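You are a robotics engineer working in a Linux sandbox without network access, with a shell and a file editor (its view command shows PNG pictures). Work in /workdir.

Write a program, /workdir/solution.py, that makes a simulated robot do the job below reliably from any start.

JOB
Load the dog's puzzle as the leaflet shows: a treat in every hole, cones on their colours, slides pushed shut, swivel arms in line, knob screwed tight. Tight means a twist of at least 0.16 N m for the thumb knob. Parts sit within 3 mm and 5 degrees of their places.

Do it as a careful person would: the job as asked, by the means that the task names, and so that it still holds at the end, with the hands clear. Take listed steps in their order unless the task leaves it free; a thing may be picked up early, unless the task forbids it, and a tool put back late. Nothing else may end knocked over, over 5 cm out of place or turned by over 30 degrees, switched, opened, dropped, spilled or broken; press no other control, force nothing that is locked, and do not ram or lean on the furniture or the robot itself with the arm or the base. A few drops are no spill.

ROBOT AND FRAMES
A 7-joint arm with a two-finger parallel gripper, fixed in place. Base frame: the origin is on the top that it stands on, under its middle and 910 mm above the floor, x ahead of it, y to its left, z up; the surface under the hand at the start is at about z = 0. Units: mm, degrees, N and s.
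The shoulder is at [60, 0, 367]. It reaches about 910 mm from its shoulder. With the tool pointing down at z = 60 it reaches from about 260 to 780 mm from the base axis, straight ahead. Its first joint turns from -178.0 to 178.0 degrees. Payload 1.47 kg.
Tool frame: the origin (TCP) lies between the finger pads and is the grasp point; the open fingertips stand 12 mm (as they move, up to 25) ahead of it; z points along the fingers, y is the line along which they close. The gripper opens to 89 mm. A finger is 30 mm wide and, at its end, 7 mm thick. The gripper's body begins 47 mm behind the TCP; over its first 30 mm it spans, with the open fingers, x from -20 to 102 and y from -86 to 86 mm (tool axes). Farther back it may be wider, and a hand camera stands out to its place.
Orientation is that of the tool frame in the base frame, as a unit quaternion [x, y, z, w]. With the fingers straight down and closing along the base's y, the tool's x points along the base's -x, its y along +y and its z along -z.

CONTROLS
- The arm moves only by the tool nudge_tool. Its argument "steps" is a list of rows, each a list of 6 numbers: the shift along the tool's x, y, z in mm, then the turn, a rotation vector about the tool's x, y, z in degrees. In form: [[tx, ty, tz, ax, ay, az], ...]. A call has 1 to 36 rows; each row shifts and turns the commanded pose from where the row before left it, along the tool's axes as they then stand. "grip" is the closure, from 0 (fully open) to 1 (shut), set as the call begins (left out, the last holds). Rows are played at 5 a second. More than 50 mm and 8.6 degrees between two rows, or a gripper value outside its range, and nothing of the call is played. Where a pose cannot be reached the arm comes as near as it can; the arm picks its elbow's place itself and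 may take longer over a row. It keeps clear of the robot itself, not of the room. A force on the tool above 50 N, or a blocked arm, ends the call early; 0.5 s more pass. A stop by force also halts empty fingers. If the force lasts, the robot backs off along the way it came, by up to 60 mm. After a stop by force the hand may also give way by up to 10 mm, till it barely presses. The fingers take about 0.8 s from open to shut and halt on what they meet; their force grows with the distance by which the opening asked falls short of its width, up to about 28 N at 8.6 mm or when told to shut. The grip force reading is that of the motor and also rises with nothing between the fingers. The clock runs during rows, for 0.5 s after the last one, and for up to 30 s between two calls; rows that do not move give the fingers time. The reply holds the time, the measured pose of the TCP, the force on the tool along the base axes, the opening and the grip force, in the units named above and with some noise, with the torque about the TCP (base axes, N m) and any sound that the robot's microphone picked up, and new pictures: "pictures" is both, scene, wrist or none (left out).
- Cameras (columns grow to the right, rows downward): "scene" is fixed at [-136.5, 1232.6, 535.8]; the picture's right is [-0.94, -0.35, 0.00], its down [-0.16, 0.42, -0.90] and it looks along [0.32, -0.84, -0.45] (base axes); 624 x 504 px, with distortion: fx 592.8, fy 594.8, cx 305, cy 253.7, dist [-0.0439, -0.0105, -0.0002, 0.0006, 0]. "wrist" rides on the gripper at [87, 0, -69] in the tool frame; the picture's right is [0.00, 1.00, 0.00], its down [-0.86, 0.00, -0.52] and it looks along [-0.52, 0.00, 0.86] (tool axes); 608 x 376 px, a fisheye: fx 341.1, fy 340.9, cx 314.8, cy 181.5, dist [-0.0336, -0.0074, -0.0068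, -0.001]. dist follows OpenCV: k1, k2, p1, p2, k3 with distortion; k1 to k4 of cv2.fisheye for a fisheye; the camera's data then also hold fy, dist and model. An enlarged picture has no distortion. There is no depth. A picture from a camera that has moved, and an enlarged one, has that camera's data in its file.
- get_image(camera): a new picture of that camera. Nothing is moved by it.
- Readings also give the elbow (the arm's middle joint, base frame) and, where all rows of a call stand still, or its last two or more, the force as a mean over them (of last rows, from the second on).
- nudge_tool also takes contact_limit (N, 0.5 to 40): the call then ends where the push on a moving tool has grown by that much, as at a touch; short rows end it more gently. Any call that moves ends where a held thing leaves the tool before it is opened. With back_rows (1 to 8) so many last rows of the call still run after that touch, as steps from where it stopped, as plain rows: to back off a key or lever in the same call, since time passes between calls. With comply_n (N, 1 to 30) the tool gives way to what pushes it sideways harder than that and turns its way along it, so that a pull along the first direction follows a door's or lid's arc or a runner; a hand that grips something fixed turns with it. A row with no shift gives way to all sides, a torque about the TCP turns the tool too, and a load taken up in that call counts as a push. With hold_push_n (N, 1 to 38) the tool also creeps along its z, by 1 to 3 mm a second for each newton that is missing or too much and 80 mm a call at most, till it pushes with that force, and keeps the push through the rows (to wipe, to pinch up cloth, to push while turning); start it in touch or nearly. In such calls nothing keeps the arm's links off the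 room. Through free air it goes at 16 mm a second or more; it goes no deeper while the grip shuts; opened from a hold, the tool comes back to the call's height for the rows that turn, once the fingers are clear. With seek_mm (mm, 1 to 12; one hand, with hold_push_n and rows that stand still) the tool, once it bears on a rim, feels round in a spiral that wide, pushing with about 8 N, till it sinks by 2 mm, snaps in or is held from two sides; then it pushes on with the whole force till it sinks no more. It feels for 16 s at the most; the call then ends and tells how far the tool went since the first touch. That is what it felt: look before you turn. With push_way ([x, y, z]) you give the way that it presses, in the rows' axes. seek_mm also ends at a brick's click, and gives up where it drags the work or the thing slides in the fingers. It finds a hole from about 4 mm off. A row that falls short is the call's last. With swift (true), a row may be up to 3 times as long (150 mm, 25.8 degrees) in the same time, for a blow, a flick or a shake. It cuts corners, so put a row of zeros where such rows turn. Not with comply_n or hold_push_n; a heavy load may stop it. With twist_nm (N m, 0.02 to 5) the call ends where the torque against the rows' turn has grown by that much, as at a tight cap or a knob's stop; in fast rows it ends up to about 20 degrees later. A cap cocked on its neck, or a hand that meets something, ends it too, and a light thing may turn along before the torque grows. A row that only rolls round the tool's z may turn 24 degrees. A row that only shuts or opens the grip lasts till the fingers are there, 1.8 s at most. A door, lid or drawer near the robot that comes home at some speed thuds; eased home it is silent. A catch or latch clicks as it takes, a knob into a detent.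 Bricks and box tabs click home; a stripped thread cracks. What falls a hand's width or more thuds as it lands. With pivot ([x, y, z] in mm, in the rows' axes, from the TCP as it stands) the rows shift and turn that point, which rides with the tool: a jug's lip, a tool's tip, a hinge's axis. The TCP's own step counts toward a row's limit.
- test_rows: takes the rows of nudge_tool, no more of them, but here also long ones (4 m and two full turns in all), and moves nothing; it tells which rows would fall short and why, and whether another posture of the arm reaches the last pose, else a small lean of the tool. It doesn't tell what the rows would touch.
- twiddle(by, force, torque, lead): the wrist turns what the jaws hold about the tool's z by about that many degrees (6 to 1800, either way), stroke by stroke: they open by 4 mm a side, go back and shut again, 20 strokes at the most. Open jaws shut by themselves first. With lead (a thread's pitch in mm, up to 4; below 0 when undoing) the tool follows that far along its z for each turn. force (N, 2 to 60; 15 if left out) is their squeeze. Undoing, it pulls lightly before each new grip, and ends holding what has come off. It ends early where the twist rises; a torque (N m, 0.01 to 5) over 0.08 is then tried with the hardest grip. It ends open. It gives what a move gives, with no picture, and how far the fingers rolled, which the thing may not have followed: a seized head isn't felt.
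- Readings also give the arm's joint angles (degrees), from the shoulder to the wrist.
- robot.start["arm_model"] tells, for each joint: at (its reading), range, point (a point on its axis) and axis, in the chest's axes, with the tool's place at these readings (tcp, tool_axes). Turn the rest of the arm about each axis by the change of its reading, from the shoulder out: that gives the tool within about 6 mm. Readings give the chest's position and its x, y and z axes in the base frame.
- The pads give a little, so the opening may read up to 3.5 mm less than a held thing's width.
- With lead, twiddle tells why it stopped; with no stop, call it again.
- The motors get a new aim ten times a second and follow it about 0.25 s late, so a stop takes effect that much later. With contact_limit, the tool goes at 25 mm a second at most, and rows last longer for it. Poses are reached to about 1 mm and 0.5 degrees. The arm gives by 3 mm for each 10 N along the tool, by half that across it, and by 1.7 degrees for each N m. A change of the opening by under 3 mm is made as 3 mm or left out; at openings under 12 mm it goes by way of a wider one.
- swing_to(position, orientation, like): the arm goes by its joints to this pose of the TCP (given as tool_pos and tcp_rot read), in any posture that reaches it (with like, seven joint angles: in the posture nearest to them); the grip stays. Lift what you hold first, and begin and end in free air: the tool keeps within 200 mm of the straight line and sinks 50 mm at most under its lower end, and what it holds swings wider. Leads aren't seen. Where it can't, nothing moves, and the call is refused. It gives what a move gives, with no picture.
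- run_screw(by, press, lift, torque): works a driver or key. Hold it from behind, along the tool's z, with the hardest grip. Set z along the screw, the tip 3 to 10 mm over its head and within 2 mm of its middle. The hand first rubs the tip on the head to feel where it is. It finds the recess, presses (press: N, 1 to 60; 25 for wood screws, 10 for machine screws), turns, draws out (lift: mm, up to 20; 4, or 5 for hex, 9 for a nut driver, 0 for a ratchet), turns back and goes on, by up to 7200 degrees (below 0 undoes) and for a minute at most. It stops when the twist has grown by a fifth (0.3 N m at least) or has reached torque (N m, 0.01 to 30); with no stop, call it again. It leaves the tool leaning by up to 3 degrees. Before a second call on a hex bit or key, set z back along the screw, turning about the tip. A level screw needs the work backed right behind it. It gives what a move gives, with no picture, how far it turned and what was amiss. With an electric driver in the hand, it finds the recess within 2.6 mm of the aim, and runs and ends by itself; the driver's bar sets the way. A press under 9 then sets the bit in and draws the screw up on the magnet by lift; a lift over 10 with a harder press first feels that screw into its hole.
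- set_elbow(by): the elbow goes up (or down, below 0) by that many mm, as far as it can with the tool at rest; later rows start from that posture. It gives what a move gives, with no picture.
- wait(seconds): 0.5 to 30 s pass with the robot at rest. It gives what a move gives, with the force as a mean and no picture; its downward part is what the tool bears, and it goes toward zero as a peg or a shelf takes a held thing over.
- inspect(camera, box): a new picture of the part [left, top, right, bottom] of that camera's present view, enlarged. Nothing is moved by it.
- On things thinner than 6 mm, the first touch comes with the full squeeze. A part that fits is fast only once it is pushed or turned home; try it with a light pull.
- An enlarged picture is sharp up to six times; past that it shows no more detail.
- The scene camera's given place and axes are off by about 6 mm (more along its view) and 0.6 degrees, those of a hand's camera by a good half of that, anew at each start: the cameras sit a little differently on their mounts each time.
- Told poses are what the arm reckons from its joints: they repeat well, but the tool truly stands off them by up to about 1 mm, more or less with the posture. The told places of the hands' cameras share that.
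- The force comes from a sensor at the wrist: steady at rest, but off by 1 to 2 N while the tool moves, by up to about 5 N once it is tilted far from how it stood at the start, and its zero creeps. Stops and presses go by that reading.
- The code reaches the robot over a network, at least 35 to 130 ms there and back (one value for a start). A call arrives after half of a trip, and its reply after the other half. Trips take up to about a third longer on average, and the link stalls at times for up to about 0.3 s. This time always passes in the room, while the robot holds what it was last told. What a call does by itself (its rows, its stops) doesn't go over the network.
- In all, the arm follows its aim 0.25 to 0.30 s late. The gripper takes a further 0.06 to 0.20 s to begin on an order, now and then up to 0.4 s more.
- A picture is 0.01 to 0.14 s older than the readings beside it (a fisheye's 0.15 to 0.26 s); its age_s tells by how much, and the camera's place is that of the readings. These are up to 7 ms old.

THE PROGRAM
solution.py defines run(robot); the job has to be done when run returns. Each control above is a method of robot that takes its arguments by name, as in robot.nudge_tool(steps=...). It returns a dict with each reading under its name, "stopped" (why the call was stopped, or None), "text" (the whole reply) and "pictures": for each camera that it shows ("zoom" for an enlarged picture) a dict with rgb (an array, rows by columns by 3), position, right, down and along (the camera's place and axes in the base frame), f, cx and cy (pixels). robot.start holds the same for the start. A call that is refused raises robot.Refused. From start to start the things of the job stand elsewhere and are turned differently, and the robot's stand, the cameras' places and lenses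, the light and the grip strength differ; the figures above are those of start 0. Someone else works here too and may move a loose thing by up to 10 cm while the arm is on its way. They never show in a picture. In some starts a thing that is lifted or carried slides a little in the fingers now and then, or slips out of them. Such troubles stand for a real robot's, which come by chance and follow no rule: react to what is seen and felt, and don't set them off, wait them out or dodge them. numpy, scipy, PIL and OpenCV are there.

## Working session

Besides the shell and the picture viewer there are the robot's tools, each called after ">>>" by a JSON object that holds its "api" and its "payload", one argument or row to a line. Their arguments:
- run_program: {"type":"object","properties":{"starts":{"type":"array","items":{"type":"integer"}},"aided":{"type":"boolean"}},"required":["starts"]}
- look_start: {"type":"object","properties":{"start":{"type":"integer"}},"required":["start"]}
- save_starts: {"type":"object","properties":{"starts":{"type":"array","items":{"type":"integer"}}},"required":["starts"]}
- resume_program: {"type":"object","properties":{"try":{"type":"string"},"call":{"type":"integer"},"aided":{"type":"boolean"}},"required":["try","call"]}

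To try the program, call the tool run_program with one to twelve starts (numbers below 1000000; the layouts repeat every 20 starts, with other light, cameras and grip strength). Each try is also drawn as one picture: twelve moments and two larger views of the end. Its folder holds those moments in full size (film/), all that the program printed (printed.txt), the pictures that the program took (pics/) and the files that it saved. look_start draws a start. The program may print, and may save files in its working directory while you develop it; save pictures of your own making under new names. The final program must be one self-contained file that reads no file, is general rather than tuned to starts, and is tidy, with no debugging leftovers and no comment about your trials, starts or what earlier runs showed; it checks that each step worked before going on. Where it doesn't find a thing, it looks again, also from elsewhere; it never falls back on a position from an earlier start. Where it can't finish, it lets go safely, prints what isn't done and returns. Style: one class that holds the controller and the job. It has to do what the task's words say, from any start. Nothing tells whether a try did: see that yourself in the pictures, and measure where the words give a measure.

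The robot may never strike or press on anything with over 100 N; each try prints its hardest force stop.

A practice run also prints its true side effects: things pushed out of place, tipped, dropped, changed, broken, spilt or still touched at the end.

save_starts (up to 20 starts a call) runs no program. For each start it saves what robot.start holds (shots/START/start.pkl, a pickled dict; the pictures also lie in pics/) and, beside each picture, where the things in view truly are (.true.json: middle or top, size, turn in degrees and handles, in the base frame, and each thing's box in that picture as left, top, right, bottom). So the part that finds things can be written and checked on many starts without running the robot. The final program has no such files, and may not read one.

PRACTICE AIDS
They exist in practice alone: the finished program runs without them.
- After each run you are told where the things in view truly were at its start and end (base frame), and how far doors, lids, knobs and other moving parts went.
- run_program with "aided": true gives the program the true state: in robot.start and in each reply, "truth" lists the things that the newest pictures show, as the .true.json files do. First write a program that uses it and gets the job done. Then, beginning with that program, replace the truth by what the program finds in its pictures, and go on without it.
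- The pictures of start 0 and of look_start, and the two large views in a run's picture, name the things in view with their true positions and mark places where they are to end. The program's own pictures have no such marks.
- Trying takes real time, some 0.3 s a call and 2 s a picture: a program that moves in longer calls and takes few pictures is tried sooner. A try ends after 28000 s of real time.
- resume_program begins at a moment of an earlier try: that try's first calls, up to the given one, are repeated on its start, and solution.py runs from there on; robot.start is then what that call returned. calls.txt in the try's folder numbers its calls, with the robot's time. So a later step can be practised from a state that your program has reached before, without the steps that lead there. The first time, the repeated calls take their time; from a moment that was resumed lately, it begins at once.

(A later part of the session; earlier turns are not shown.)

```bash
cd /workdir && wc -l src/*.py && cat src/a_head.py
```

```text
  250 src/a_head.py
  323 src/b_see.py
  327 src/c_move.py
  273 src/d_scene.py
  210 src/e_plan.py
  469 src/f_job.py
 1852 total
"""Loads the dog's puzzle as its leaflet shows, guided by the wrist camera.

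The robot surveys the counter, calibrates its camera on the puzzle's base and then
fetches part after part: it measures the part, plans a grasp that suits both the
pick and the seat, measures the part again in the fingers, seats it by touch and
looks whether it sits. Lengths are in mm, angles in degrees, poses are 4x4 matrices.
"""
from contextlib import suppress
from itertools import islice, product
from types import SimpleNamespace as Record

import cv2
import numpy as np
from scipy import ndimage
from scipy.spatial.transform import Rotation

X, Y, Z = np.eye(3)
COMPASS = np.array([(np.cos(angle), np.sin(angle), 0) for angle in np.radians(range(0, 360, 15))])


def shift(x=0.0, y=0.0, z=0.0):
    """Translations; the arguments broadcast."""
    offset = np.stack(np.broadcast_arrays(x, y, z), -1)
    pose = np.zeros(offset.shape[:-1] + (4, 4)) + np.eye(4)
    pose[..., :3, 3] = offset
    return pose


def turn(axis, angle):
    """Rotations about a unit axis through the origin; the angle broadcasts."""
    cross = np.zeros((4, 4))
    cross[:3, :3] = np.cross(np.eye(3), axis)
    angle = np.radians(angle)[..., None, None]
    return np.eye(4) + np.sin(angle) * cross + (1 - np.cos(angle)) * (cross @ cross)


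def step(vector):
    """The pose for a shift and a rotation vector, six numbers."""
    pose = shift(*vector[:3])
    pose[:3, :3] = Rotation.from_rotvec(vector[3:], degrees=True).as_matrix()
    return pose


def gap(start, end):
    """Shift and rotation vector from one pose to another, along the base axes."""
    spin = Rotation.from_matrix(end[..., :3, :3] @ start[..., :3, :3].swapaxes(-1, -2))
    return np.concatenate([end[..., :3, 3] - start[..., :3, 3], spin.as_rotvec(degrees=True)], -1)


def moved(pose, vector):
    """The pose after a shift and a turn about its own origin, along the base axes."""
    return shift(*pose[:3, 3]) @ step(vector) @ shift(*-pose[:3, 3]) @ pose


def between(start, end, length, angle):
    """The poses on the straight way to an end pose, at most that length and angle apart."""
    way = gap(start, end)
    count = int(max(norm(way[:3]) / length, norm(way[3:]) / angle)) + 1
    return np.array([moved(start, way * index / count) for index in range(1, count + 1)])


def carry(pose, points):
    return points @ pose[..., :3, :3].swapaxes(-1, -2) + pose[..., None, :3, 3]


def norm(vectors):
    return np.linalg.norm(vectors, axis=-1)


def unit(vectors):
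    return vectors / (norm(vectors)[..., None] + 1e-12)


def tilt(pose):
    """The angle between a pose's z axis and the vertical."""
    return np.degrees(np.arccos(np.clip(pose[..., 2, 2], -1, 1)))


def heading(vector):
    return np.degrees(np.arctan2(vector[..., 1], vector[..., 0]))


def dotted(starts, ends, left, right, sharp):
    """Points along edges, as rows: place, direction, both faces' normals, length, sharpness."""
    lengths = norm(ends - starts)
    counts = np.ceil(lengths / 4).astype(int)
    edge = np.repeat(np.arange(len(counts)), counts)
    along = np.concatenate([(np.arange(n) + 0.5) / n for n in counts])[:, None]
    run = (ends - starts)[edge]
    return np.c_[starts[edge] + along * run, unit(run), left[edge], right[edge],
                 lengths[edge] / counts[edge], sharp[edge]]


def solid(profile, core=(0, 0), at=(0, 0), sides=32):
    """A convex body: a profile of (radius, height) swept round a rectangle of half sizes core."""
    radius, height = np.array(profile, float).T
    angle = (np.arange(sides) + 0.5) * 2 * np.pi / sides
    spoke = np.c_[np.cos(angle), np.sin(angle)]
    plan = at + np.sign(spoke) * core + radius[:, None, None] * spoke
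    rings = np.dstack([plan, np.repeat(height[:, None], sides, 1)])
    out, up = np.r_[0, np.diff(height), 0][:, None], np.r_[-1, -np.diff(radius), 1][:, None]
    facing = angle + np.pi / sides
    faces = unit(np.dstack([out * np.cos(facing), out * np.sin(facing), up + 0 * facing]))
    starts = np.r_[rings, rings[:-1]].reshape(-1, 3)
    ends = np.r_[np.roll(rings, -1, 1), rings[1:]].reshape(-1, 3)
    left = np.r_[faces[:-1], np.roll(faces[1:-1], 1, 1)].reshape(-1, 3)
    right = np.r_[faces[1:], faces[1:-1]].reshape(-1, 3)
    normals = np.unique(faces.reshape(-1, 3).round(9), axis=0)
    corners = rings.reshape(-1, 3)
    return Record(corners=corners, normals=normals, offsets=(corners @ normals.T).max(0),
                  edges=dotted(starts, ends, left, right, (left * right).sum(1) < 0.75))


def block(x0, x1, y0, y1, z0, z1):
    return solid([(0, z0), (0, z1)], (abs(x1 - x0) / 2, abs(y1 - y0) / 2),
                 ((x0 + x1) / 2, (y0 + y1) / 2), 4)


def foot(body):
    """Points round the foot of a body, a little above what it stands on."""
    return body.edges[body.edges[:, 2] == 0, :3] + 5 * Z


def mark(x, y, z, facing=1):
    """The edge points of a line through some points of a level face: a rim or a painted line."""
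    points = np.stack(np.broadcast_arrays(x, y, z), -1)
    normals = np.tile(facing * Z, (len(points) - 1, 1))
    return dotted(points[:-1], points[1:], normals, normals, np.ones(len(normals)))


def circle(radius, x, y, z, facing=1):
    angle = np.linspace(0, 2 * np.pi, 33)
    return mark(x + radius * np.cos(angle), y + radius * np.sin(angle), z, facing)


def shape(solids, marks=(), seen_from=-1, **traits):
    """A thing made of convex bodies; its edges below the height seen_from are not used."""
    corners = np.vstack([body.corners for body in solids])
    edges = np.vstack([body.edges for body in solids] + list(marks))
    return Record(solids=solids, corners=corners, middle=(corners.min(0) + corners.max(0)) / 2,
                  edges=edges[edges[:, 2] > seen_from], **traits)


def part_model(solids, marks=(), round=True, squeeze=8, spins=(0,), aside=(0, 2.5, 5, 8, 11),
               span=0, lowest=-99, rests=(0,), rights=0, count=1, **traits):
    """A part, standing on z = 0, and how it may be held.

    width: between the pads, of which they are asked for squeeze less; side, span: the heights and
    the half length where they can bear; spins: their directions; aside: how far they may be off its
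    axis; lowest: the height that they must stay above; rests: the tilts in which it may be found;
    rights: the tilt from which it falls back on its foot; count: how many there are.
    """
    return shape(solids, marks, round=round, squeeze=squeeze, spins=spins, span=span, lowest=lowest,
                 aside=np.unique(np.r_[aside, np.negative(aside)]), rests=rests, rights=rights,
                 count=count, **traits)


def seat_for(kind, name, pose, rim, entries=None, fall=0):
    """A part's place: rim is the top of what it has to pass, fall how far it may be let fall.

    The entries are poses in which it is set down, to be pushed or screwed home from there.
    """
    entries = pose[None] if entries is None else entries
    return Record(kind=kind, name=name, pose=pose, rim=rim, entries=entries, fall=fall)


# The puzzle, in the frame of its base: x along the long side, y away from the channel.
DECK, CHANNEL_Y, CHANNEL_FLOOR, POST_Y, POST_TOP = 34.0, -66.0, 26.0, 40.0, 104.2
RINGS = {'blue': (110, 5), 'green': (110, 70), 'yellow': (-110, 70), 'red': (-110, 5)}
SLAB = solid([(8.2, 0), (8.2, DECK)], (141.8, 96.8))
BASE = shape(
    [SLAB, solid([(4, DECK), (4, POST_TOP - 1), (3, POST_TOP)], at=(0, POST_Y), sides=16)]
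    + [block(45.3 * i, 111.9 * i, CHANNEL_Y + 18.15 * j, CHANNEL_Y + 31.9 * j, DECK, DECK + 3.3)
       for i in (-1, 1) for j in (-1, 1)],
    [circle(radius, *place, DECK) for colour, place in RINGS.items()
     for radius in (21.7 if colour == 'yellow' else 22.75, 28.4)]
    + [mark((-42, 42), CHANNEL_Y + side, DECK) for side in (-23.5, 23.6)],
    seen_from=DECK - 0.1, round=False)
CHANNEL = block(-105, 105, CHANNEL_Y - 23, CHANNEL_Y + 23, 0, CHANNEL_FLOOR)
RECESSES = [solid([(21.7, 0), (21.7, 24)], at=place) for place in RINGS.values()]
KNOB_TWIST, KNOB_LEAD = 0.25, 1.25      # N m, with a margin over the 0.16 asked for; mm a turn
BASE_TINT = np.array([1.42, 1.0, 0.42])  # of its wood, in linear light

PARTS = {
    'arm': part_model(
        [solid([(8.2, 0), (8.2, 23)], (51.8, 14.8))],
        [circle(4.5, 0, 0, 23), circle(14.9, -36, 0, 23), circle(14.9, 36, 0, 23)],
        colour='white', round=False, width=46, side=(0, 23), span=48, aside=(0, 15, 30), count=2),
    'lid': part_model(
        [solid([(8.2, 0), (8.2, 11.8)], (51.7, 14.8))], [circle(4.5, 0, 0, 11.8)],
        colour='brown', round=False, width=46, side=(0, 12), span=48, aside=(0, 15, 30)),
    'slide': part_model(
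        [solid([(4, 0), (4, 6.8)], (21, 19)), solid([(8, 6.8), (8, 26), (6, 28)])],
        colour='brown', round=False, width=16, squeeze=3.7, side=(7, 26), spins=range(0, 180, 30),
        aside=(0, 4, 8), lowest=9, count=2),
    'treat': part_model(
        [solid([(9, 0), (11, 2), (11, 14), (9, 16)], sides=24)], [circle(5.15, 0, 0, 16)],
        colour='brown', width=22, squeeze=2.5, side=(2, 14), rests=(0, 38, 90), rights=28, count=10),
    'knob': part_model(
        [solid([(8.7, 0), (8.7, 5)]), solid([(8.7, 5), (14.7, 7), (14.7, 20), (11.75, 23)])],
        [circle(4.1, 0, 0, 0, -1)],
        colour='black', width=29.5, side=(7, 20), rests=(0, 60, 90, 180), rights=8),
    **{colour: part_model(
        [solid([(19.6, 0), (21, 1.6), (21, 30), (11, 46), (6, 50)])], [circle(16.4, 0, 0, 0, -1)],
        colour=colour, width=42, squeeze=4, side=(2, 30), aside=(0, 4, 8, 12),
        rests=(0, 18, 90, 122), rights=15) for colour in RINGS},
}


def leaflet():
    """The seats, in the order in which the leaflet fills them."""
    sides = (('left', -1), ('right', 1))
    for colour, (x, y) in RINGS.items():
        yield seat_for('treat', f'treat under the {colour} cone', shift(x, y, 18.3), DECK, fall=20)
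    for side, sign in sides:
        yield seat_for('treat', f'treat under the {side} slide', shift(sign * 80, CHANNEL_Y, 8),
                       CHANNEL_FLOOR, fall=28)
    for side, sign in sides:
        yield seat_for('slide', f'{side} slide', shift(sign * 80.3, CHANNEL_Y, CHANNEL_FLOOR), DECK,
                       shift(sign * np.array([15, 0, -15]), CHANNEL_Y, CHANNEL_FLOOR))
    for colour, (x, y) in RINGS.items():
        yield seat_for(colour, f'{colour} cone', shift(x, y, 24), DECK)
    for tier, z in (('lower', DECK), ('upper', DECK + 23)):
        yield seat_for('arm', f'{tier} swivel arm', shift(0, POST_Y, z), POST_TOP)
        for side, sign in sides:
            yield seat_for('treat', f'{side} treat in the {tier} arm',
                           shift(sign * 36, POST_Y, z + 4.7), z + 23, fall=22)
    yield seat_for('lid', 'lid', shift(0, POST_Y, DECK + 46), POST_TOP)
    yield seat_for('knob', 'knob', shift(0, POST_Y, DECK + 58), POST_TOP,
                   shift(0, POST_Y, POST_TOP - 2)[None])


# The robot's own stand and its hand behind the fingers (tool frame).
POLE, POLE_CLEARANCE, REACH = (-110, 170), 125, 910
PLATE = block(-138, 138, -130, 216, 68.5, 102)
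PLATE_AND_BELOW = block(-138, 138, -130, 216, -50, 102)
STAND = [solid([(107, 0), (107, 20)]), solid([(65, 100), (65, 430)], at=(60, 0)),
         solid([(45, 100), (45, 900)], at=POLE)]
PALM = [block(-20, 20, -52, 52, -77, -47), block(-37, 37, -50, 50, -150, -77),
        block(74, 110, -14, 14, -98, -62), block(37, 74, -6, 6, -135, -85),
        block(-62, -37, -16, 16, -135, -95), block(-40, 40, -56, 56, -190, -150)]
FULL_OPENING, PLAY = 88.7, 8.0      # PLAY: how much wider than a part the fingers open
BLOCKED = 1e4                       # the cost of what can't be done
GOOD_FIT, FAIR_FIT = 0.8, 0.6       # shares of a model's edges found in the pictures
LEAST_OUTLINE = 50.0                # the length of edges that a picture must show for a full score
GRAZING = 0.2                       # the sine of the angle under which a face counts as edge-on
CREDIBLE = 1.35                     # the merit from which a sighting is taken for a real part
MAT_HEIGHT, PARTS_HEIGHT, CLUTTER_HEIGHT = 10.0, 70.0, 340.0
FLIP = np.diag([1.0, -1.0, -1.0, 1.0])
MAP_CORNER, MAP_SIZE = np.array([-450.0, -900.0]), (1380, 1800)
```

```bash
cd /workdir && cat src/b_see.py
```

```text
    # ---------------------------------------------------------------- pictures

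    def eye(self, view):
        """The camera's pose for a picture, with the calibration applied."""
        return view.tool @ self.hand_eye @ view.mount

    def project(self, view, points):
        eye = self.eye(view)
        local = (points - eye[:3, 3]) @ eye[:3, :3]
        if view.fisheye is None:
            scale = 1 / np.maximum(local[..., 2], 1e-3)
        else:
            off_axis = np.hypot(local[..., 0], local[..., 1]) + 1e-9
            angle = np.arctan2(off_axis, local[..., 2])
            scale = angle * np.polyval(view.fisheye, np.minimum(angle, 1.15) ** 2) / off_axis
        return (view.centre + view.focal * scale[..., None] * local[..., :2]).astype(np.float32)

    def record(self, picture):
        """Keeps a picture together with the state of the hand that took it."""
        camera = shift(*picture['position'])
        camera[:3, :3] = np.c_[picture['right'], picture['down'], picture['along']]
        camera[:3, :3] = Rotation.from_matrix(camera[:3, :3]).as_matrix()
        fisheye = picture.get('model') == 'fisheye'
        tool = self.tool()
        hand = [(tool, body) for body in self.fingers(self.state['gripper_width']) + PALM[:1]]
        if self.held:
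            hand += [(tool @ self.held.offset, body) for body in PARTS[self.held.kind].solids]
        return Record(rgb=picture['rgb'], tool=tool, mount=np.linalg.inv(tool) @ camera,
                      hand=hand, blurs={}, masks=None,
                      centre=np.array([picture['cx'], picture['cy']]),
                      focal=np.array([picture['f'], picture.get('fy', picture['f'])]),
                      fisheye=np.r_[picture['dist'][3::-1], 1] if fisheye else None)

    def settle(self):
        """Lets the arm come to rest; a picture is older than the readings beside it."""
        if self.state is not self.at_rest:
            self.state = self.at_rest = self.robot.wait(seconds=0.6)

    def photo(self):
        self.settle()
        return self.record(self.robot.get_image(camera='wrist')['pictures']['wrist'])

    def close_up(self, points, margin):
        """An enlarged picture of the given points, or the whole view if they are outside it."""
        self.settle()
        self.lens.tool = self.tool()
        pixels = self.project(self.lens, points)
        pad = margin * self.lens.focal[0] / norm(points.mean(0) - self.eye(self.lens)[:3, 3])
        middle = (pixels.min(0) + pixels.max(0)) / 2
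        half = max(np.ptp(pixels, axis=0).max() / 2 + pad, 45)
        low = np.maximum(middle - half, 0)
        high = np.minimum(middle + half, self.lens.rgb.shape[1::-1])
        if min(high - low) < 40:
            return self.photo()
        box = [int(edge) for edge in (*low, *high)]
        return self.record(self.robot.inspect(camera='wrist', box=box)['pictures']['zoom'])

    def silhouette(self, view, bodies, grow=0):
        """The pixels that placed convex bodies cover."""
        mask = np.zeros(view.rgb.shape[:2], np.uint8)
        eye = self.eye(view)
        for pose, body in bodies:
            points = carry(pose, body.edges[:, :3])
            points = points[unit(points - eye[:3, 3]) @ eye[:3, 2] > 0.2]
            if len(points) > 2:
                hull = cv2.convexHull(self.project(view, points).round().astype(np.int32))
                cv2.fillConvexPoly(mask, hull, 1)
        return cv2.dilate(mask, self.disc(grow)) > 0

    @staticmethod
    def disc(radius):
        return cv2.getStructuringElement(cv2.MORPH_ELLIPSE, (2 * radius + 1, 2 * radius + 1))

    def colours(self, view):
        """How much each pixel of a wide picture looks like each material, from 0 to 1.

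        Red minus blue in linear light is the main cue, since glare leaves it unchanged.
        """
        if view.masks is None:
            light = (cv2.GaussianBlur(view.rgb.astype(np.float32), (0, 0), 0.8) / 255) ** 2.2
            red, green, blue = np.moveaxis(light * self.balance + 2e-4, 2, 0)
            hue = (green - blue) / np.maximum(red - blue, 1e-4)
            reddish = (hue > 0) & (hue < 0.42) & (red > 1.35 * green)
            plain = reddish & (red < 0.2) & (red > 0.008)
            if plain.mean() > 0.08:
                self.counter_warmth = np.median((red - blue)[plain])
            warmth, bright = (red - blue) / self.counter_warmth, green / self.counter_warmth
            grey = (red < 1.3 * green) & (green < 1.3 * red) & (green < 1.7 * blue)
            view.masks = {
                'red': (red > 6.5 * green) & (hue < 0.08) & (warmth > 1.5),
                'yellow': (green > 6 * blue) & (hue > 0.4) & (red > green) & (warmth > 3),
                'green': (green > 2.1 * red) & (green > 1.5 * blue),
                'blue': (blue > 2.2 * green) & (green > 1.8 * red),
                'brown': (reddish & (hue > 0.08)) * np.clip((warmth - 1.2) / 1.3, 0, 1),
                'white': grey & (bright > 4.5),
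                'black': (abs(warmth) < 0.4) & (bright < 1.1) & (red < 1.6 * green),
                'wood': (hue > 0.38) & (hue < 0.72) & (red > 2.1 * blue) & (warmth > 3),
                'mat': (green > 1.15 * red) & (abs(blue / green - 1.4) < 0.55) & (warmth < -0.1),
                'counter': reddish & (warmth < 2.5),
            }
            surface = (view.masks['counter'] | view.masks['mat']).astype(np.uint8)
            labels, _ = ndimage.label(cv2.morphologyEx(surface, cv2.MORPH_CLOSE, self.disc(1)))
            area = np.bincount(labels.ravel())[labels]
            view.surface = view.masks['counter'] & (area > 8000) | view.masks['mat'] & (area > 100)
            stand = self.silhouette(view, [(np.eye(4), body) for body in STAND + [PLATE]], 1)
            view.usable = ~self.silhouette(view, view.hand, 8) & ~stand & (view.rgb.max(2) > 0)
        return view.masks

    # ---------------------------------------------------------------- fitting models

    @staticmethod
    def hidden(points, eye, bodies):
        """Which points lie behind one of the placed convex bodies."""
        behind = np.zeros(len(points), bool)
        for pose, body in bodies:
            normals = body.normals @ pose[:3, :3].T
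            depth = body.offsets - 0.3 - (points - pose[:3, 3]) @ normals.T
            rate = (eye - points) @ normals.T + 1e-9
            enter = np.where(rate < 0, depth / rate, 0).max(1)
            behind |= np.maximum(enter, 0) < np.where(rate > 0, depth / rate, 1).min(1)
        return behind

    def outline(self, model, pose, view, cover):
        """The model's edge points that a picture shows, as rows in the model's frame."""
        eye = self.eye(view)[:3, 3]
        edges = model.edges
        toward = unit(carry(np.linalg.inv(pose), eye[None]) - edges[:, :3])
        left, right = (toward * edges[:, 6:9]).sum(1), (toward * edges[:, 9:12]).sum(1)
        # A crease beside a face that is seen edge-on can't be told from the outline behind it.
        edges = edges[(left * right < 0) | ((np.minimum(left, right) > GRAZING) & (edges[:, 13] > 0))]
        points = carry(pose, edges[:, :3])
        pixels = self.project(view, points)
        inside = ((pixels > 4) & (pixels < np.array(view.rgb.shape[1::-1]) - 5)).all(1)
        own = [(pose, body) for body in model.solids] if len(model.solids) > 1 else []
        robot = view.hand + [(np.eye(4), PLATE)]
        return edges[inside][~self.hidden(points[inside], eye, own + robot + list(cover))]

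    @staticmethod
    def blurred(view, level):
        """A picture blurred by some half octaves, and the size of the steps that its grain makes."""
        if level not in view.blurs:
            width = 0.7 * 2 ** (level / 2)
            image = cv2.GaussianBlur(view.rgb + np.float32(2), (0, 0), width)
            span = max(round(2 * width), 1)
            root = np.sqrt(image[::span, ::span])
            view.blurs[level] = image, np.quantile(norm(np.diff(root, axis=0)), 0.3)
        return view.blurs[level]

    def find_edges(self, view, pose, edges, reach):
        """Seeks a colour step across each edge point, within reach mm."""
        points = carry(pose, edges[:, :3])
        sight = points - self.eye(view)[:3, 3]
        run = edges[:, 12:13] * edges[:, 3:6] @ pose[:3, :3].T
        across = np.cross(unit(sight), run)
        length = norm(across)
        across = unit(across)
        pixel = norm(sight).mean() / view.focal[0]
        stride = max(reach / 7, 0.4 * pixel, 0.08)
        blur = max(0, int(round(2 * np.log2(stride / pixel))) + 1)
        image, grain = self.blurred(view, blur)
        ticks = np.arange(-9, 10) * stride
        probes = points[:, None] + ticks[:, None] * across[:, None]
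        profile = np.mean([cv2.remap(image, self.project(view, probes + side * run[:, None]), None,
                                     cv2.INTER_LINEAR, borderMode=cv2.BORDER_REPLICATE)
                           for side in (-0.33, 0, 0.33)], 0)
        profile /= 2 * np.sqrt(profile.mean(1, keepdims=True))     # so that dark edges count too
        change = norm(profile[:, 2:] - profile[:, :-2])
        summit = (change[:, 1:-1] >= change[:, :-2]) & (change[:, 1:-1] > change[:, 2:])
        merit = summit * np.sqrt(change[:, 1:-1]) * np.exp(-(np.arange(-7, 8) / 6.5) ** 2)
        row, best = np.arange(len(points)), merit.argmax(1)
        before, peak, after = change[row, best], change[row, best + 1], change[row, best + 2]
        fraction = 0.5 * (before - after) / np.minimum(before - 2 * peak + after, -1e-6)
        offset = ticks[best + 2] + stride * np.clip(fraction, -0.5, 0.5)
        trust = summit[row, best] * np.clip((peak - 0.04 - 2 * grain) / (0.1 + 2 * grain), 0, 1)
        return Record(points=points, sight=sight, across=across, offset=offset, trust=trust,
                      length=length, stride=stride, pixel=pixel)

    def fit(self, model, pose, views, reaches=(5, 3, 2, 1.2, 0.8), slack=(9,) * 6, cover=(),
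            axes=np.eye(3), calibrate=False):
        """Moves a model until its edges lie on those in the pictures.

        slack is how far the pose may stray, in shifts along and turns about the given axes.
        Each of several pictures may drift a little, as the arm's told poses do.
        Returns the pose and the share of the model's visible edges that were found.
        """
        start, drifts = pose, np.zeros((len(views), 3))
        basis = np.kron(np.eye(2), axes)
        stiffness = np.diag(np.r_[np.zeros(6), ([1 / 64] * 3 + [1] * 3) if calibrate else [1e9] * 6,
                                  np.full(drifts.size, 2 if len(views) > 1 else 1e9)])
        stiffness[:6, :6] = basis @ np.diag(1 / np.square(slack)) @ basis.T
        for reach in (*reaches, None):
            hits, slopes = [], []
            for index, (view, drift) in enumerate(zip(views, drifts)):
                placed = shift(*drift) @ pose
                edges = self.outline(model, placed, view, cover)
                if len(edges) > 5:
                    hit = self.find_edges(view, placed, edges, reach or 1.5)
                    lever = np.radians(np.cross(hit.points - pose[:3, 3], hit.across))
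                    swivel = np.radians(np.cross(hit.points - view.tool[:3, 3], hit.across))
                    hits.append(hit)
                    slopes.append(np.c_[hit.across, lever, -hit.across @ view.tool[:3, :3],
                                        -swivel @ view.tool[:3, :3],
                                        np.kron(np.eye(len(views))[index], hit.across)])
            if not hits:
                return pose, 0.0
            offset, trust, length, stride, pixel = (
                np.concatenate([getattr(hit, name) + 0 * hit.offset for hit in hits])
                for name in ('offset', 'trust', 'length', 'stride', 'pixel'))
            if reach is None:
                found = (length * trust)[abs(offset) < 0.35 + 0.45 * pixel].sum()
                return pose, found / max(length.sum(), LEAST_OUTLINE * len(hits))
            slopes = np.vstack(slopes)
            strayed = np.r_[gap(start, pose), gap(np.eye(4), self.hand_eye) * calibrate, drifts.ravel()]
            change = np.zeros(len(strayed))
            for loose in (6, 3, 2, 1.5):
                miss = (offset - slopes @ change) / (loose * stride)
                weight = trust * length / 4 / (1 + miss ** 2) ** 2 / (0.04 + 4 * stride ** 2)
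                change = np.linalg.solve((slopes.T * weight) @ slopes + stiffness,
                                         (slopes.T * weight) @ offset - stiffness @ strayed)
            pose, drifts = moved(pose, change[:6]), drifts + change[12:].reshape(-1, 3)
            if calibrate:
                self.hand_eye = step(change[6:12]) @ self.hand_eye

    # ---------------------------------------------------------------- maps from above

    @staticmethod
    def grid(pitch, z=0.0):
        """The points of a map of the workspace, rows along x and columns along y."""
        x, y = (corner + np.arange(0, size, pitch) for corner, size in zip(MAP_CORNER, MAP_SIZE))
        return np.stack(np.broadcast_arrays(x[:, None], y, z), -1)

    def from_above(self, views, layers, z, pitch=2):
        """Blends picture masks on a level plane, trusting steep views most.

        layers(view) gives the masks and the pixels that count. Returns the maps and their weight.
        """
        points = self.grid(pitch, z)
        total, weight = 0, np.zeros(points.shape[:2], np.float32)
        for view in views:
            masks, valid = layers(view)
            eye = self.eye(view)[:3, 3]
            span = (eye[:2, None] + np.array([-1.2, 1.2]) * eye[2] - MAP_CORNER[:, None]) / pitch
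            window = tuple(slice(max(int(low), 0), max(int(high), 1)) for low, high in span)
            pixels = self.project(view, points[window])
            layer = np.zeros(weight.shape + (len(masks) + 1,), np.float32)
            for index, mask in enumerate([*masks, True]):
                layer[window + (index,)] = cv2.remap((mask * valid).astype(np.float32), pixels,
                                                     None, cv2.INTER_LINEAR)
            layer[window] *= unit(eye - points[window])[..., 2:] ** 8
            total, weight = total + layer[..., :-1], weight + layer[..., -1]
        return np.moveaxis(total, 2, 0) / (weight + 0.004), weight

    def footprint(self, model, pose, size, corner, pitch, grow=0):
        """The cells of a map that lie under a placed model, widened by grow mm."""
        cells = (carry(pose, model.corners)[:, :2] - corner) / pitch
        mask = np.zeros(size, np.uint8)
        cv2.fillConvexPoly(mask, cv2.convexHull((8 * cells[:, ::-1]).astype(np.int32)), 1, shift=3)
        return cv2.dilate(mask, self.disc(int(round(grow / pitch)))) > 0

    @staticmethod
    def contours(channels, faint):
        """A map's edges as unit vectors of twice their angle, shorter for steps under faint."""
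        along, across = (np.gradient(channels, axis=axis) for axis in (1, 2))
        vectors = np.array([along ** 2 - across ** 2, 2 * along * across]).sum(1)
        return vectors / ((along ** 2 + across ** 2).sum(0) + faint ** 2)

    def matches(self, tint, picture, model, pitch, least):
        """Yields the level poses where maps show the model's colour and outline, best first."""
        half = int((norm(model.corners[:, :2]).max() + 12) / pitch)
        patch = (2 * half + 1,) * 2, -half * pitch, pitch
        rows, columns = np.nonzero(tint > 0.3)
        if len(rows) == 0:
            return
        window = np.s_[max(rows.min() - half, 0):rows.max() + half,
                       max(columns.min() - half, 0):columns.max() + half]
        contours = self.contours(picture[:, window[0], window[1]], 0.3)

        def overlap(layer, kernel):
            return cv2.filter2D(layer, -1, kernel, borderType=cv2.BORDER_CONSTANT)

        best, best_yaw = np.zeros((2,) + tint.shape, np.float32)
        for yaw in [0] if model.round else np.arange(0, 180, 360 / half / 2):
            inner, near, far = (self.footprint(model, turn(Z, yaw), *patch, grow)
                                for grow in (0, 3, 10))
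            inside, around = (overlap(tint[window], cells / cells.sum())
                              for cells in (inner, far & ~near))
            rim = self.contours(cv2.GaussianBlur(inner * 1.0, (0, 0), 0.6)[None], 0.4)
            outlined = sum(map(overlap, contours, rim / np.hypot(*rim).sum()))
            response = (inside - 0.9 * around) / 2 + outlined * np.clip(3 * inside, 0, 1)
            best_yaw[window][response > best[window]] = yaw
            best[window] = np.maximum(best[window], response)
        while best.max() > least:
            cell = np.unravel_index(best.argmax(), best.shape)
            pose = shift(*MAP_CORNER + pitch * np.array(cell)) @ turn(Z, best_yaw[cell])
            yield pose, best[cell]
            best[self.footprint(model, pose, best.shape, MAP_CORNER, pitch, 8)] = 0

    def usable(self, view, points):
        """Which points lie in a wide picture, and not behind the robot."""
        pixels = self.project(view, points)[None]
        return cv2.remap(view.usable.astype(np.uint8), pixels, None, cv2.INTER_NEAREST)[0] > 0

    def sample(self, views, points):
        """The median colour, in linear light, that pictures show at some points."""
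        colours = []
        for view in views:
            seen = cv2.remap(view.rgb, self.project(view, points)[None], None, cv2.INTER_LINEAR)
            colours.append(seen[0, self.usable(view, points)])
        return (np.median(np.vstack(colours + [np.full((1, 3), 128)]), 0) / 255) ** 2.2

    def spot_base(self, views):
        """The rough pose of the base in wide pictures, or None."""
        (wood,), _ = self.from_above(
            views, lambda view: ([self.colours(view)['wood']], view.usable), DECK, 4)
        wood = cv2.morphologyEx(wood, cv2.MORPH_CLOSE, self.disc(9))
        for pose, _ in self.matches(wood, 3 * wood[None], BASE, 4, 0.4):
            def redness(side):
                rings = [circle(25, side * 110, y, DECK)[:, :3] for y in (-70, -5, 5, 70)]
                red, green, _ = self.sample(views, carry(pose, np.vstack(rings)))
                return red / green
            return pose @ turn(Z, 0 if redness(-1) > redness(1) else 180)
        return None
```

```bash
cd /workdir && cat src/c_move.py
```

```text
class PuzzleLoader:
    """The controller and the job."""

    def __init__(self, robot):
        self.robot, self.state, self.at_rest = robot, robot.start, None
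        self.aim = self.tool()              # the pose last commanded
        self.hand_eye = np.eye(4)           # correction of the camera's mount, in the tool frame
        self.balance = np.ones(3, np.float32)
        self.counter_warmth = 0.03
        self.base = self.held = None
        self.loose, self.seated = [], []
        self.strays = set()                 # the kinds of which a part has gone astray
        self.tight = False                  # whether the knob has taken its twist
        self.balked = []                    # tool poses that proved to be out of reach
        self.ground = np.zeros(MAP_SIZE, np.float32)
        self.elbow_room = np.full(MAP_SIZE, 500, np.float32)    # distance to bulky things
        self.tabletop = self.in_view = self.in_the_open = self.support = self.heights = None
        self.lens = self.record(robot.start['pictures']['wrist'])
        model, chest = robot.start['arm_model'], shift(*robot.start['chest position'])
        chest[:3, :3] = np.transpose(robot.start['chest axes'])
        tcp = shift(*model['tcp'])
        tcp[:3, :3] = Rotation.from_matrix(np.transpose(model['tool_axes'])).as_matrix()
        self.arm = Record(at=np.array(model['at']), limits=np.transpose(model['range']),
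                          points=carry(chest, np.array(model['point'])), tool=chest @ tcp,
                          axes=unit(np.array(model['axis']) @ chest[:3, :3].T))
        self.shoulder = self.arm.points[0]
        self.redraw()

    # ---------------------------------------------------------------- the arm and the hand

    def tool(self):
        pose = shift(*self.state['tool_pos'])
        pose[:3, :3] = Rotation.from_quat(self.state['tcp_rot']).as_matrix()
        return pose

    @staticmethod
    def fingertip(opening):
        """How far the fingertips stand ahead of the TCP; they swing on links."""
        return np.sqrt(57.4 ** 2 - (opening - 17) ** 2 / 4) - 32.2

    def fingers(self, opening):
        tip, half = self.fingertip(opening), opening / 2
        return [body for side in (-1, 1) for body in (
            block(-15, 15, side * half, side * (half + 7), tip - 39, tip),
            block(-9, 9, side * (half + 7), side * (half + 14), tip - 39, tip - 11),
            block(-15, 15, side * (half + 1), side * (half + 18), tip - 52, tip - 39),
            block(-15, 15, side * (half - 8), side * (half + 42), tip - 100, tip - 52))]

    def forward(self, joints):
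        """Tool poses, and the joints' places and axes, for rows of joint angles."""
        frames, places, axes = np.eye(4) + np.zeros((len(joints), 1, 1)), [], []
        for point, axis, angle in zip(self.arm.points, self.arm.axes, (joints - self.arm.at).T):
            places.append(frames[:, :3, :3] @ point + frames[:, :3, 3])
            axes.append(frames[:, :3, :3] @ axis)
            frames = frames @ (shift(*point) @ turn(axis, angle) @ shift(*-point))
        return frames @ self.arm.tool, np.stack(places, 1), np.stack(axes, 1)

    def inverse(self, poses, seed=None):
        """Elbow-up joint angles for rows of tool poses, and whether they reach them."""
        if seed is None:
            joints = np.tile([0.0, 10, 0, 120, 0, 50, 0], (len(poses), 1))
            joints[:, 0] = heading(poses[:, :3, 3] - 200 * poses[:, :3, 2] - self.shoulder)
            rest = self.forward(joints)[0][:, :3, :3].swapaxes(1, 2) @ poses[:, :3, :3]
            joints[:, 6] = np.degrees(np.arctan2(rest[:, 1, 0] - rest[:, 0, 1],
                                                 rest[:, 0, 0] + rest[:, 1, 1]))
        else:
            joints = seed + np.zeros((len(poses), 7))
        freedom = np.array([1, 1, 0.15, 1, 1, 1, 1])
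        low, high = self.arm.limits + np.array([[2], [-2]])
        low[3] = 33                         # short of the stretched elbow
        for _ in range(30):
            now, places, axes = self.forward(joints)
            error = gap(now, poses) * [1, 1, 1, 3.5, 3.5, 3.5]
            slope = np.dstack([np.radians(np.cross(axes, now[:, None, :3, 3] - places)), 3.5 * axes])
            slope = slope * freedom[:, None]
            pull = np.linalg.solve(slope.swapaxes(1, 2) @ slope + 0.02 * np.eye(6), error[..., None])
            change = freedom * (slope @ pull)[..., 0]
            change /= np.maximum(1, abs(change).max(1, keepdims=True) / 20)
            joints = np.clip(joints + change, low, high)
            if abs(change).max() < 0.02:
                break
        return joints, norm(error) < 1

    def line(self, goals, pace=40.0, **options):
        """Moves the tool straight to a pose or through several, pace mm a row; False if stopped."""
        poses = [self.aim]
        for goal in np.reshape(goals, (-1, 4, 4)):
            poses += list(between(poses[-1], goal, pace, 6))
        while len(poses) > 1:
            rows = [gap(np.eye(4), np.linalg.inv(before) @ after).tolist()
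                    for before, after in zip(poses, poses[1:37])]
            self.state = self.robot.nudge_tool(steps=rows, **options)
            poses = poses[len(rows):]
            self.aim = poses[0]
            if self.state['stopped'] or norm(gap(self.tool(), self.aim)) > 12:
                self.aim = self.tool()
                return False
        return True

    def feel(self, goal, pace=5.0, force=4.0):
        """A slow straight move that ends at the first touch; False if it did touch."""
        return self.line(goal, pace, contact_limit=force)

    def rise(self, height):
        return self.line(shift(z=height) @ self.aim, 15)

    def trim(self, goal):
        """Works off the arm's own positioning error."""
        for _ in range(3):
            error = gap(self.tool(), goal)
            if norm(error[:2]) < 0.25 and abs(error[2]) < 0.5 and norm(error[3:]) < 0.35:
                return
            self.feel(moved(self.aim, 0.8 * error))

    def open_to(self, opening):
        grip = float(np.clip(1 - opening / FULL_OPENING, 0, 1))
        self.state = self.robot.nudge_tool(steps=[[0.0] * 6], grip=grip)

    def legs(self, start, end):
        """The way between two (pose, posture) stops: straight if the hand hardly turns, or else
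        by the joints. Each leg is either open or tight, and short enough to stay near the line."""
        (first, one), (last, other) = start, end
        straight = norm(gap(first, last)[3:]) < 15 and (abs(other - one)[[0, 2]] < (12, 30)).all()
        if straight:
            poses = between(first, last, 30, 4)
            joints = np.linspace(one, other, len(poses) + 1)[1:]
        else:
            joints = np.linspace(one, other, int(abs(other - one).max() / 5) + 5)[1:]
            poses = np.r_[self.forward(joints[:-1])[0], last[None]]
        rising = straight and unit((last - first)[:3, 3])[2] > 0.95
        hazard, tight = self.hazard(np.r_[first[None], poses], np.r_[one[None], joints], rising)
        tight = tight[1:] | tight[:-1]
        runs = np.split(np.arange(len(poses)), np.flatnonzero(np.diff(tight)) + 1)
        return [Record(poses=poses[part], posture=joints[part[-1]], straight=straight,
                       tight=tight[part[0]], cost=(hazard[1:] + 1.5 * tight)[part].sum())
                for run in runs for part in np.array_split(run, np.ptp(joints[run, 0]) // 62 + 1)]

    def follow(self, leg):
        """Moves along a leg: briskly in the open, by touch where there is little room."""
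        joints = np.linspace(self.state['joint angles'], leg.posture, 14)[1:-1]
        if not (leg.straight or leg.tight or self.hazard(self.forward(joints)[0], joints)[1].any()):
            goal = leg.poses[-1]
            with suppress(self.robot.Refused):
                self.state = self.robot.swing_to(
                    position=goal[:3, 3].tolist(), like=leg.posture.tolist(),
                    orientation=Rotation.from_matrix(goal[:3, :3]).as_quat().tolist())
                self.aim = self.tool() if self.state['stopped'] else goal
                return not self.state['stopped']
        trail = np.r_[self.aim[None], leg.poses]
        if self.line(leg.poses) if leg.straight and not leg.tight else self.feel(leg.poses, 30, 10):
            return True
        self.line(trail[max(norm(gap(self.aim, trail)).argmin() - 1, 0)], 5)
        return False

    def travel(self, goal):
        """Takes the hand to a pose through free air, as high as the way needs; False if it can't."""
        (end,), (reached,) = self.inverse(goal[None])
        if not reached:
            return False
        start, top = np.array(self.state['joint angles']), max(self.aim[2, 3], goal[2, 3])
        best, route, climb = np.inf, None, 12 if self.held else 6
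        for extra, level in enumerate([None, *np.minimum(top + np.arange(0, 360, 40), max(top, 440))]):
            if climb * extra >= best:
                break
            stops = [] if level is None else [*self.above(self.aim, start, level),
                                              *self.above(goal, end, level)]
            stops = [(self.aim, start), *stops, (goal, end)]
            legs = [leg for pair in zip(stops, stops[1:]) for leg in self.legs(*pair)]
            cost = climb * extra + sum(leg.cost for leg in legs)
            if cost < best:
                best, route = cost, legs
        return all(self.follow(leg) for leg in route)

    def above(self, pose, joints, level):
        """A waypoint over a pose at the given level, moved toward mid reach if need be."""
        if level - pose[2, 3] < 15:
            return []
        radial = (pose[:3, 3] - self.shoulder) * [1, 1, 0]
        offsets = np.linspace(0, 1, 9)[:, None] * (430 * unit(radial) - radial)
        poses = shift(offsets[:, 0], offsets[:, 1], level - pose[2, 3]) @ pose
        postures, reached = self.inverse(poses, joints)
        reached &= self.cramped(postures) <= max(self.cramped(joints[None])[0], 5)
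        return [(poses[index], postures[index]) for index in np.flatnonzero(reached)[:1]]

    # ---------------------------------------------------------------- keeping clear

    def likeliest(self, kind):
        """The most credible loose parts of a kind, as many as must still lie about."""
        left = PARTS[kind].count - sum(seat.kind == kind for seat in self.seated)
        left -= bool(self.held and self.held.kind == kind)
        parts = [part for part in self.loose if part.kind == kind]
        return sorted(parts, key=lambda part: -part.merit)[:left]

    def seated_bodies(self, without=None):
        return [(self.base @ seat.pose, body) for seat in self.seated if seat is not without
                for body in PARTS[seat.kind].solids]

    def bodies(self, without=None):
        """The convex bodies of the base and the parts, each with its pose."""
        things = [] if self.base is None or without is BASE else [(self.base, BASE)]
        things += [(part.pose, model) for kind, model in PARTS.items()
                   for part in self.likeliest(kind) if part is not without]
        return self.seated_bodies() + [(pose, body) for pose, model in things for body in model.solids]

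    def stamp(self, heights, pose, body, combine=np.maximum):
        """Enters the top of a placed body in a height map."""
        corners = carry(pose, body.corners)
        cells = corners[:, :2] - MAP_CORNER
        low, high = np.clip([cells.min(0), cells.max(0) + 2], 0, MAP_SIZE).astype(int)
        patch = heights[low[0]:high[0], low[1]:high[1]]
        if patch.size:
            inside = self.footprint(body, pose, patch.shape, MAP_CORNER + low, 1)
            patch[inside] = combine(patch[inside], corners[:, 2].max())

    def redraw(self, without=None):
        """Draws the height maps (1 mm cells): of what can bear a part, and of all, with margins."""
        self.support = self.ground.copy()
        if self.base is not None and without is not BASE:
            self.stamp(self.support, self.base, SLAB)
            for hollow in (CHANNEL, *RECESSES):
                self.stamp(self.support, self.base, hollow, np.minimum)
        for seat in self.seated:
            if PARTS[seat.kind].span:
                self.stamp(self.support, self.base @ seat.pose, PARTS[seat.kind].solids[0])
        heights = self.support.copy()
        for pose, body in self.bodies(without) + [(np.eye(4), body) for body in STAND]:
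            if body is not SLAB:
                self.stamp(heights, pose, body)
        self.heights = {0: heights}
        for narrow, wide in ((0, 2), (2, 6), (6, 12)):
            self.heights[wide] = cv2.dilate(self.heights[narrow], self.disc(wide - narrow))
        for margin in (22, 45):
            coarse = cv2.dilate(self.heights[12][::4, ::4], self.disc((margin - 10) // 4))
            self.heights[margin] = coarse.repeat(4, 0).repeat(4, 1)

    @staticmethod
    def read(layer, points):
        """A map's values under some points."""
        cells = np.clip((points[..., :2] - MAP_CORNER + 0.5).astype(int), 0, np.array(MAP_SIZE) - 1)
        return layer[cells[..., 0], cells[..., 1]]

    def depth(self, margin, points):
        """How far the deepest of the points lies under the height map with that margin."""
        return (self.read(self.heights[margin], points) - points[..., 2]).max(-1)

    @staticmethod
    def clearance(points, box=PLATE_AND_BELOW):
        """How far the nearest of the points is from a box that stands along the base axes."""
        return norm(points - np.clip(points, box.corners.min(0), box.corners.max(0))).min(-1)

    def crowding(self, points, margin):
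        """A cost for points that come within a margin of the bulky things on the counter."""
        room = np.maximum(self.read(self.elbow_room, points), points[..., 2] - CLUTTER_HEIGHT)
        room = room.min(-1)
        return 0.4 * np.maximum(margin - room, 0) + 5 * np.maximum(margin - 22 - room, 0)

    @staticmethod
    def lattice(bodies, spacing):
        """Points on the faces of the bodies' bounding boxes."""
        points = []
        for body in bodies:
            low, high = body.corners.min(0), body.corners.max(0)
            ticks = [np.linspace(a, b, int(np.ceil((b - a) / spacing)) + 1) for a, b in zip(low, high)]
            box = np.stack(np.meshgrid(*ticks), -1).reshape(-1, 3)
            points.append(box[((box == low) | (box == high)).any(1)])
        return np.vstack(points)

    def hand_points(self, opening):
        """Points on the fingers' ends, and on the rest of the hand."""
        fingers = self.fingers(opening)
        ends = [points for body in fingers[0:2] + fingers[4:6]
                for points in (body.corners, body.edges[:, :3])]
        return (np.vstack(ends),
                self.lattice(fingers[2:4] + fingers[6:8] + PALM, 19))

    def outer_points(self):
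        """Points on the hand as it is and on its load, in the tool frame."""
        points = list(self.hand_points(self.state['gripper_width']))
        if self.held:
            points += [carry(self.held.offset, body.edges[::3, :3])
                       for body in PARTS[self.held.kind].solids]
        return np.vstack(points)

    def slidings(self, points, farthest):
        """The level shifts that some points can make without meeting anything."""
        offsets = np.arange(4, farthest + 1, 4)[:, None] * COMPASS[:, None]
        swept = points + offsets[:, :, None]
        free = (self.depth(0, swept) < -1) & (self.clearance(swept, PLATE) > 1)
        return np.vstack([np.zeros(3), offsets[np.logical_and.accumulate(free, 1)]])

    def lift_off(self):
        """The first poses of a lift; they lead the load out from under the stand's plate."""
        points = carry(self.aim, self.outer_points())
        points = points[points[:, 2] < np.quantile(points[:, 2], 0.6)]
        for height in (4, 10, 16) if self.clearance(points) < 2.5 else ():
            offsets = self.slidings(points + height * Z, 60)
            offsets = offsets[self.clearance(points + offsets[:, None]) > 6]
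            if len(offsets):
                raised = shift(z=height) @ self.aim
                return [raised, shift(*offsets[norm(offsets).argmin()]) @ raised]
        return [shift(z=10) @ self.aim]

    def cramped(self, joints):
        """A cost for postures that twist the wrist or bring the links near the room or the pole."""
        places = self.forward(joints)[1][:, :, None]
        share = np.linspace(0, 1, 5)[:, None]
        upper, fore, wrist = (places[:, a] + share * (places[:, b] - places[:, a])
                              for a, b in ((1, 3), (3, 5), (5, 6)))
        links = np.concatenate([fore[:, 2:], wrist], 1)
        pole = norm(np.concatenate([upper, fore], 1)[..., :2] - POLE).min(1)
        return (5 * np.maximum(POLE_CLEARANCE - pole, 0) + self.crowding(links, 70)
                + 0.5 * np.maximum(self.depth(45, links) + 45, 0)
                + np.maximum(50 - self.clearance(links), 0)
                + np.maximum(abs(joints[:, 4]) - 70, 0) / 5)

    def hazard(self, poses, joints, rising=False):
        """A cost for poses in which the hand, its load or the arm pass things closely,
        and in which of them there is too little room to move fast."""
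        points = carry(poses, self.outer_points())
        plate = self.clearance(points)
        cost = (np.clip(self.depth(22, points) + 20, 0, 20) + self.crowding(points, 30)
                + 10 * np.clip(self.depth(6, points) + 5, 0, 40) + self.cramped(joints)
                + np.maximum(22 - plate, 0) + 50 * np.maximum(6 - plate, 0))
        low = (self.depth(45, points) > -12) | (points[..., 2].min(-1) < PARTS_HEIGHT) | (plate < 30)
        return cost, (self.crowding(points, 50) > 0) | (low & (not rising))
```

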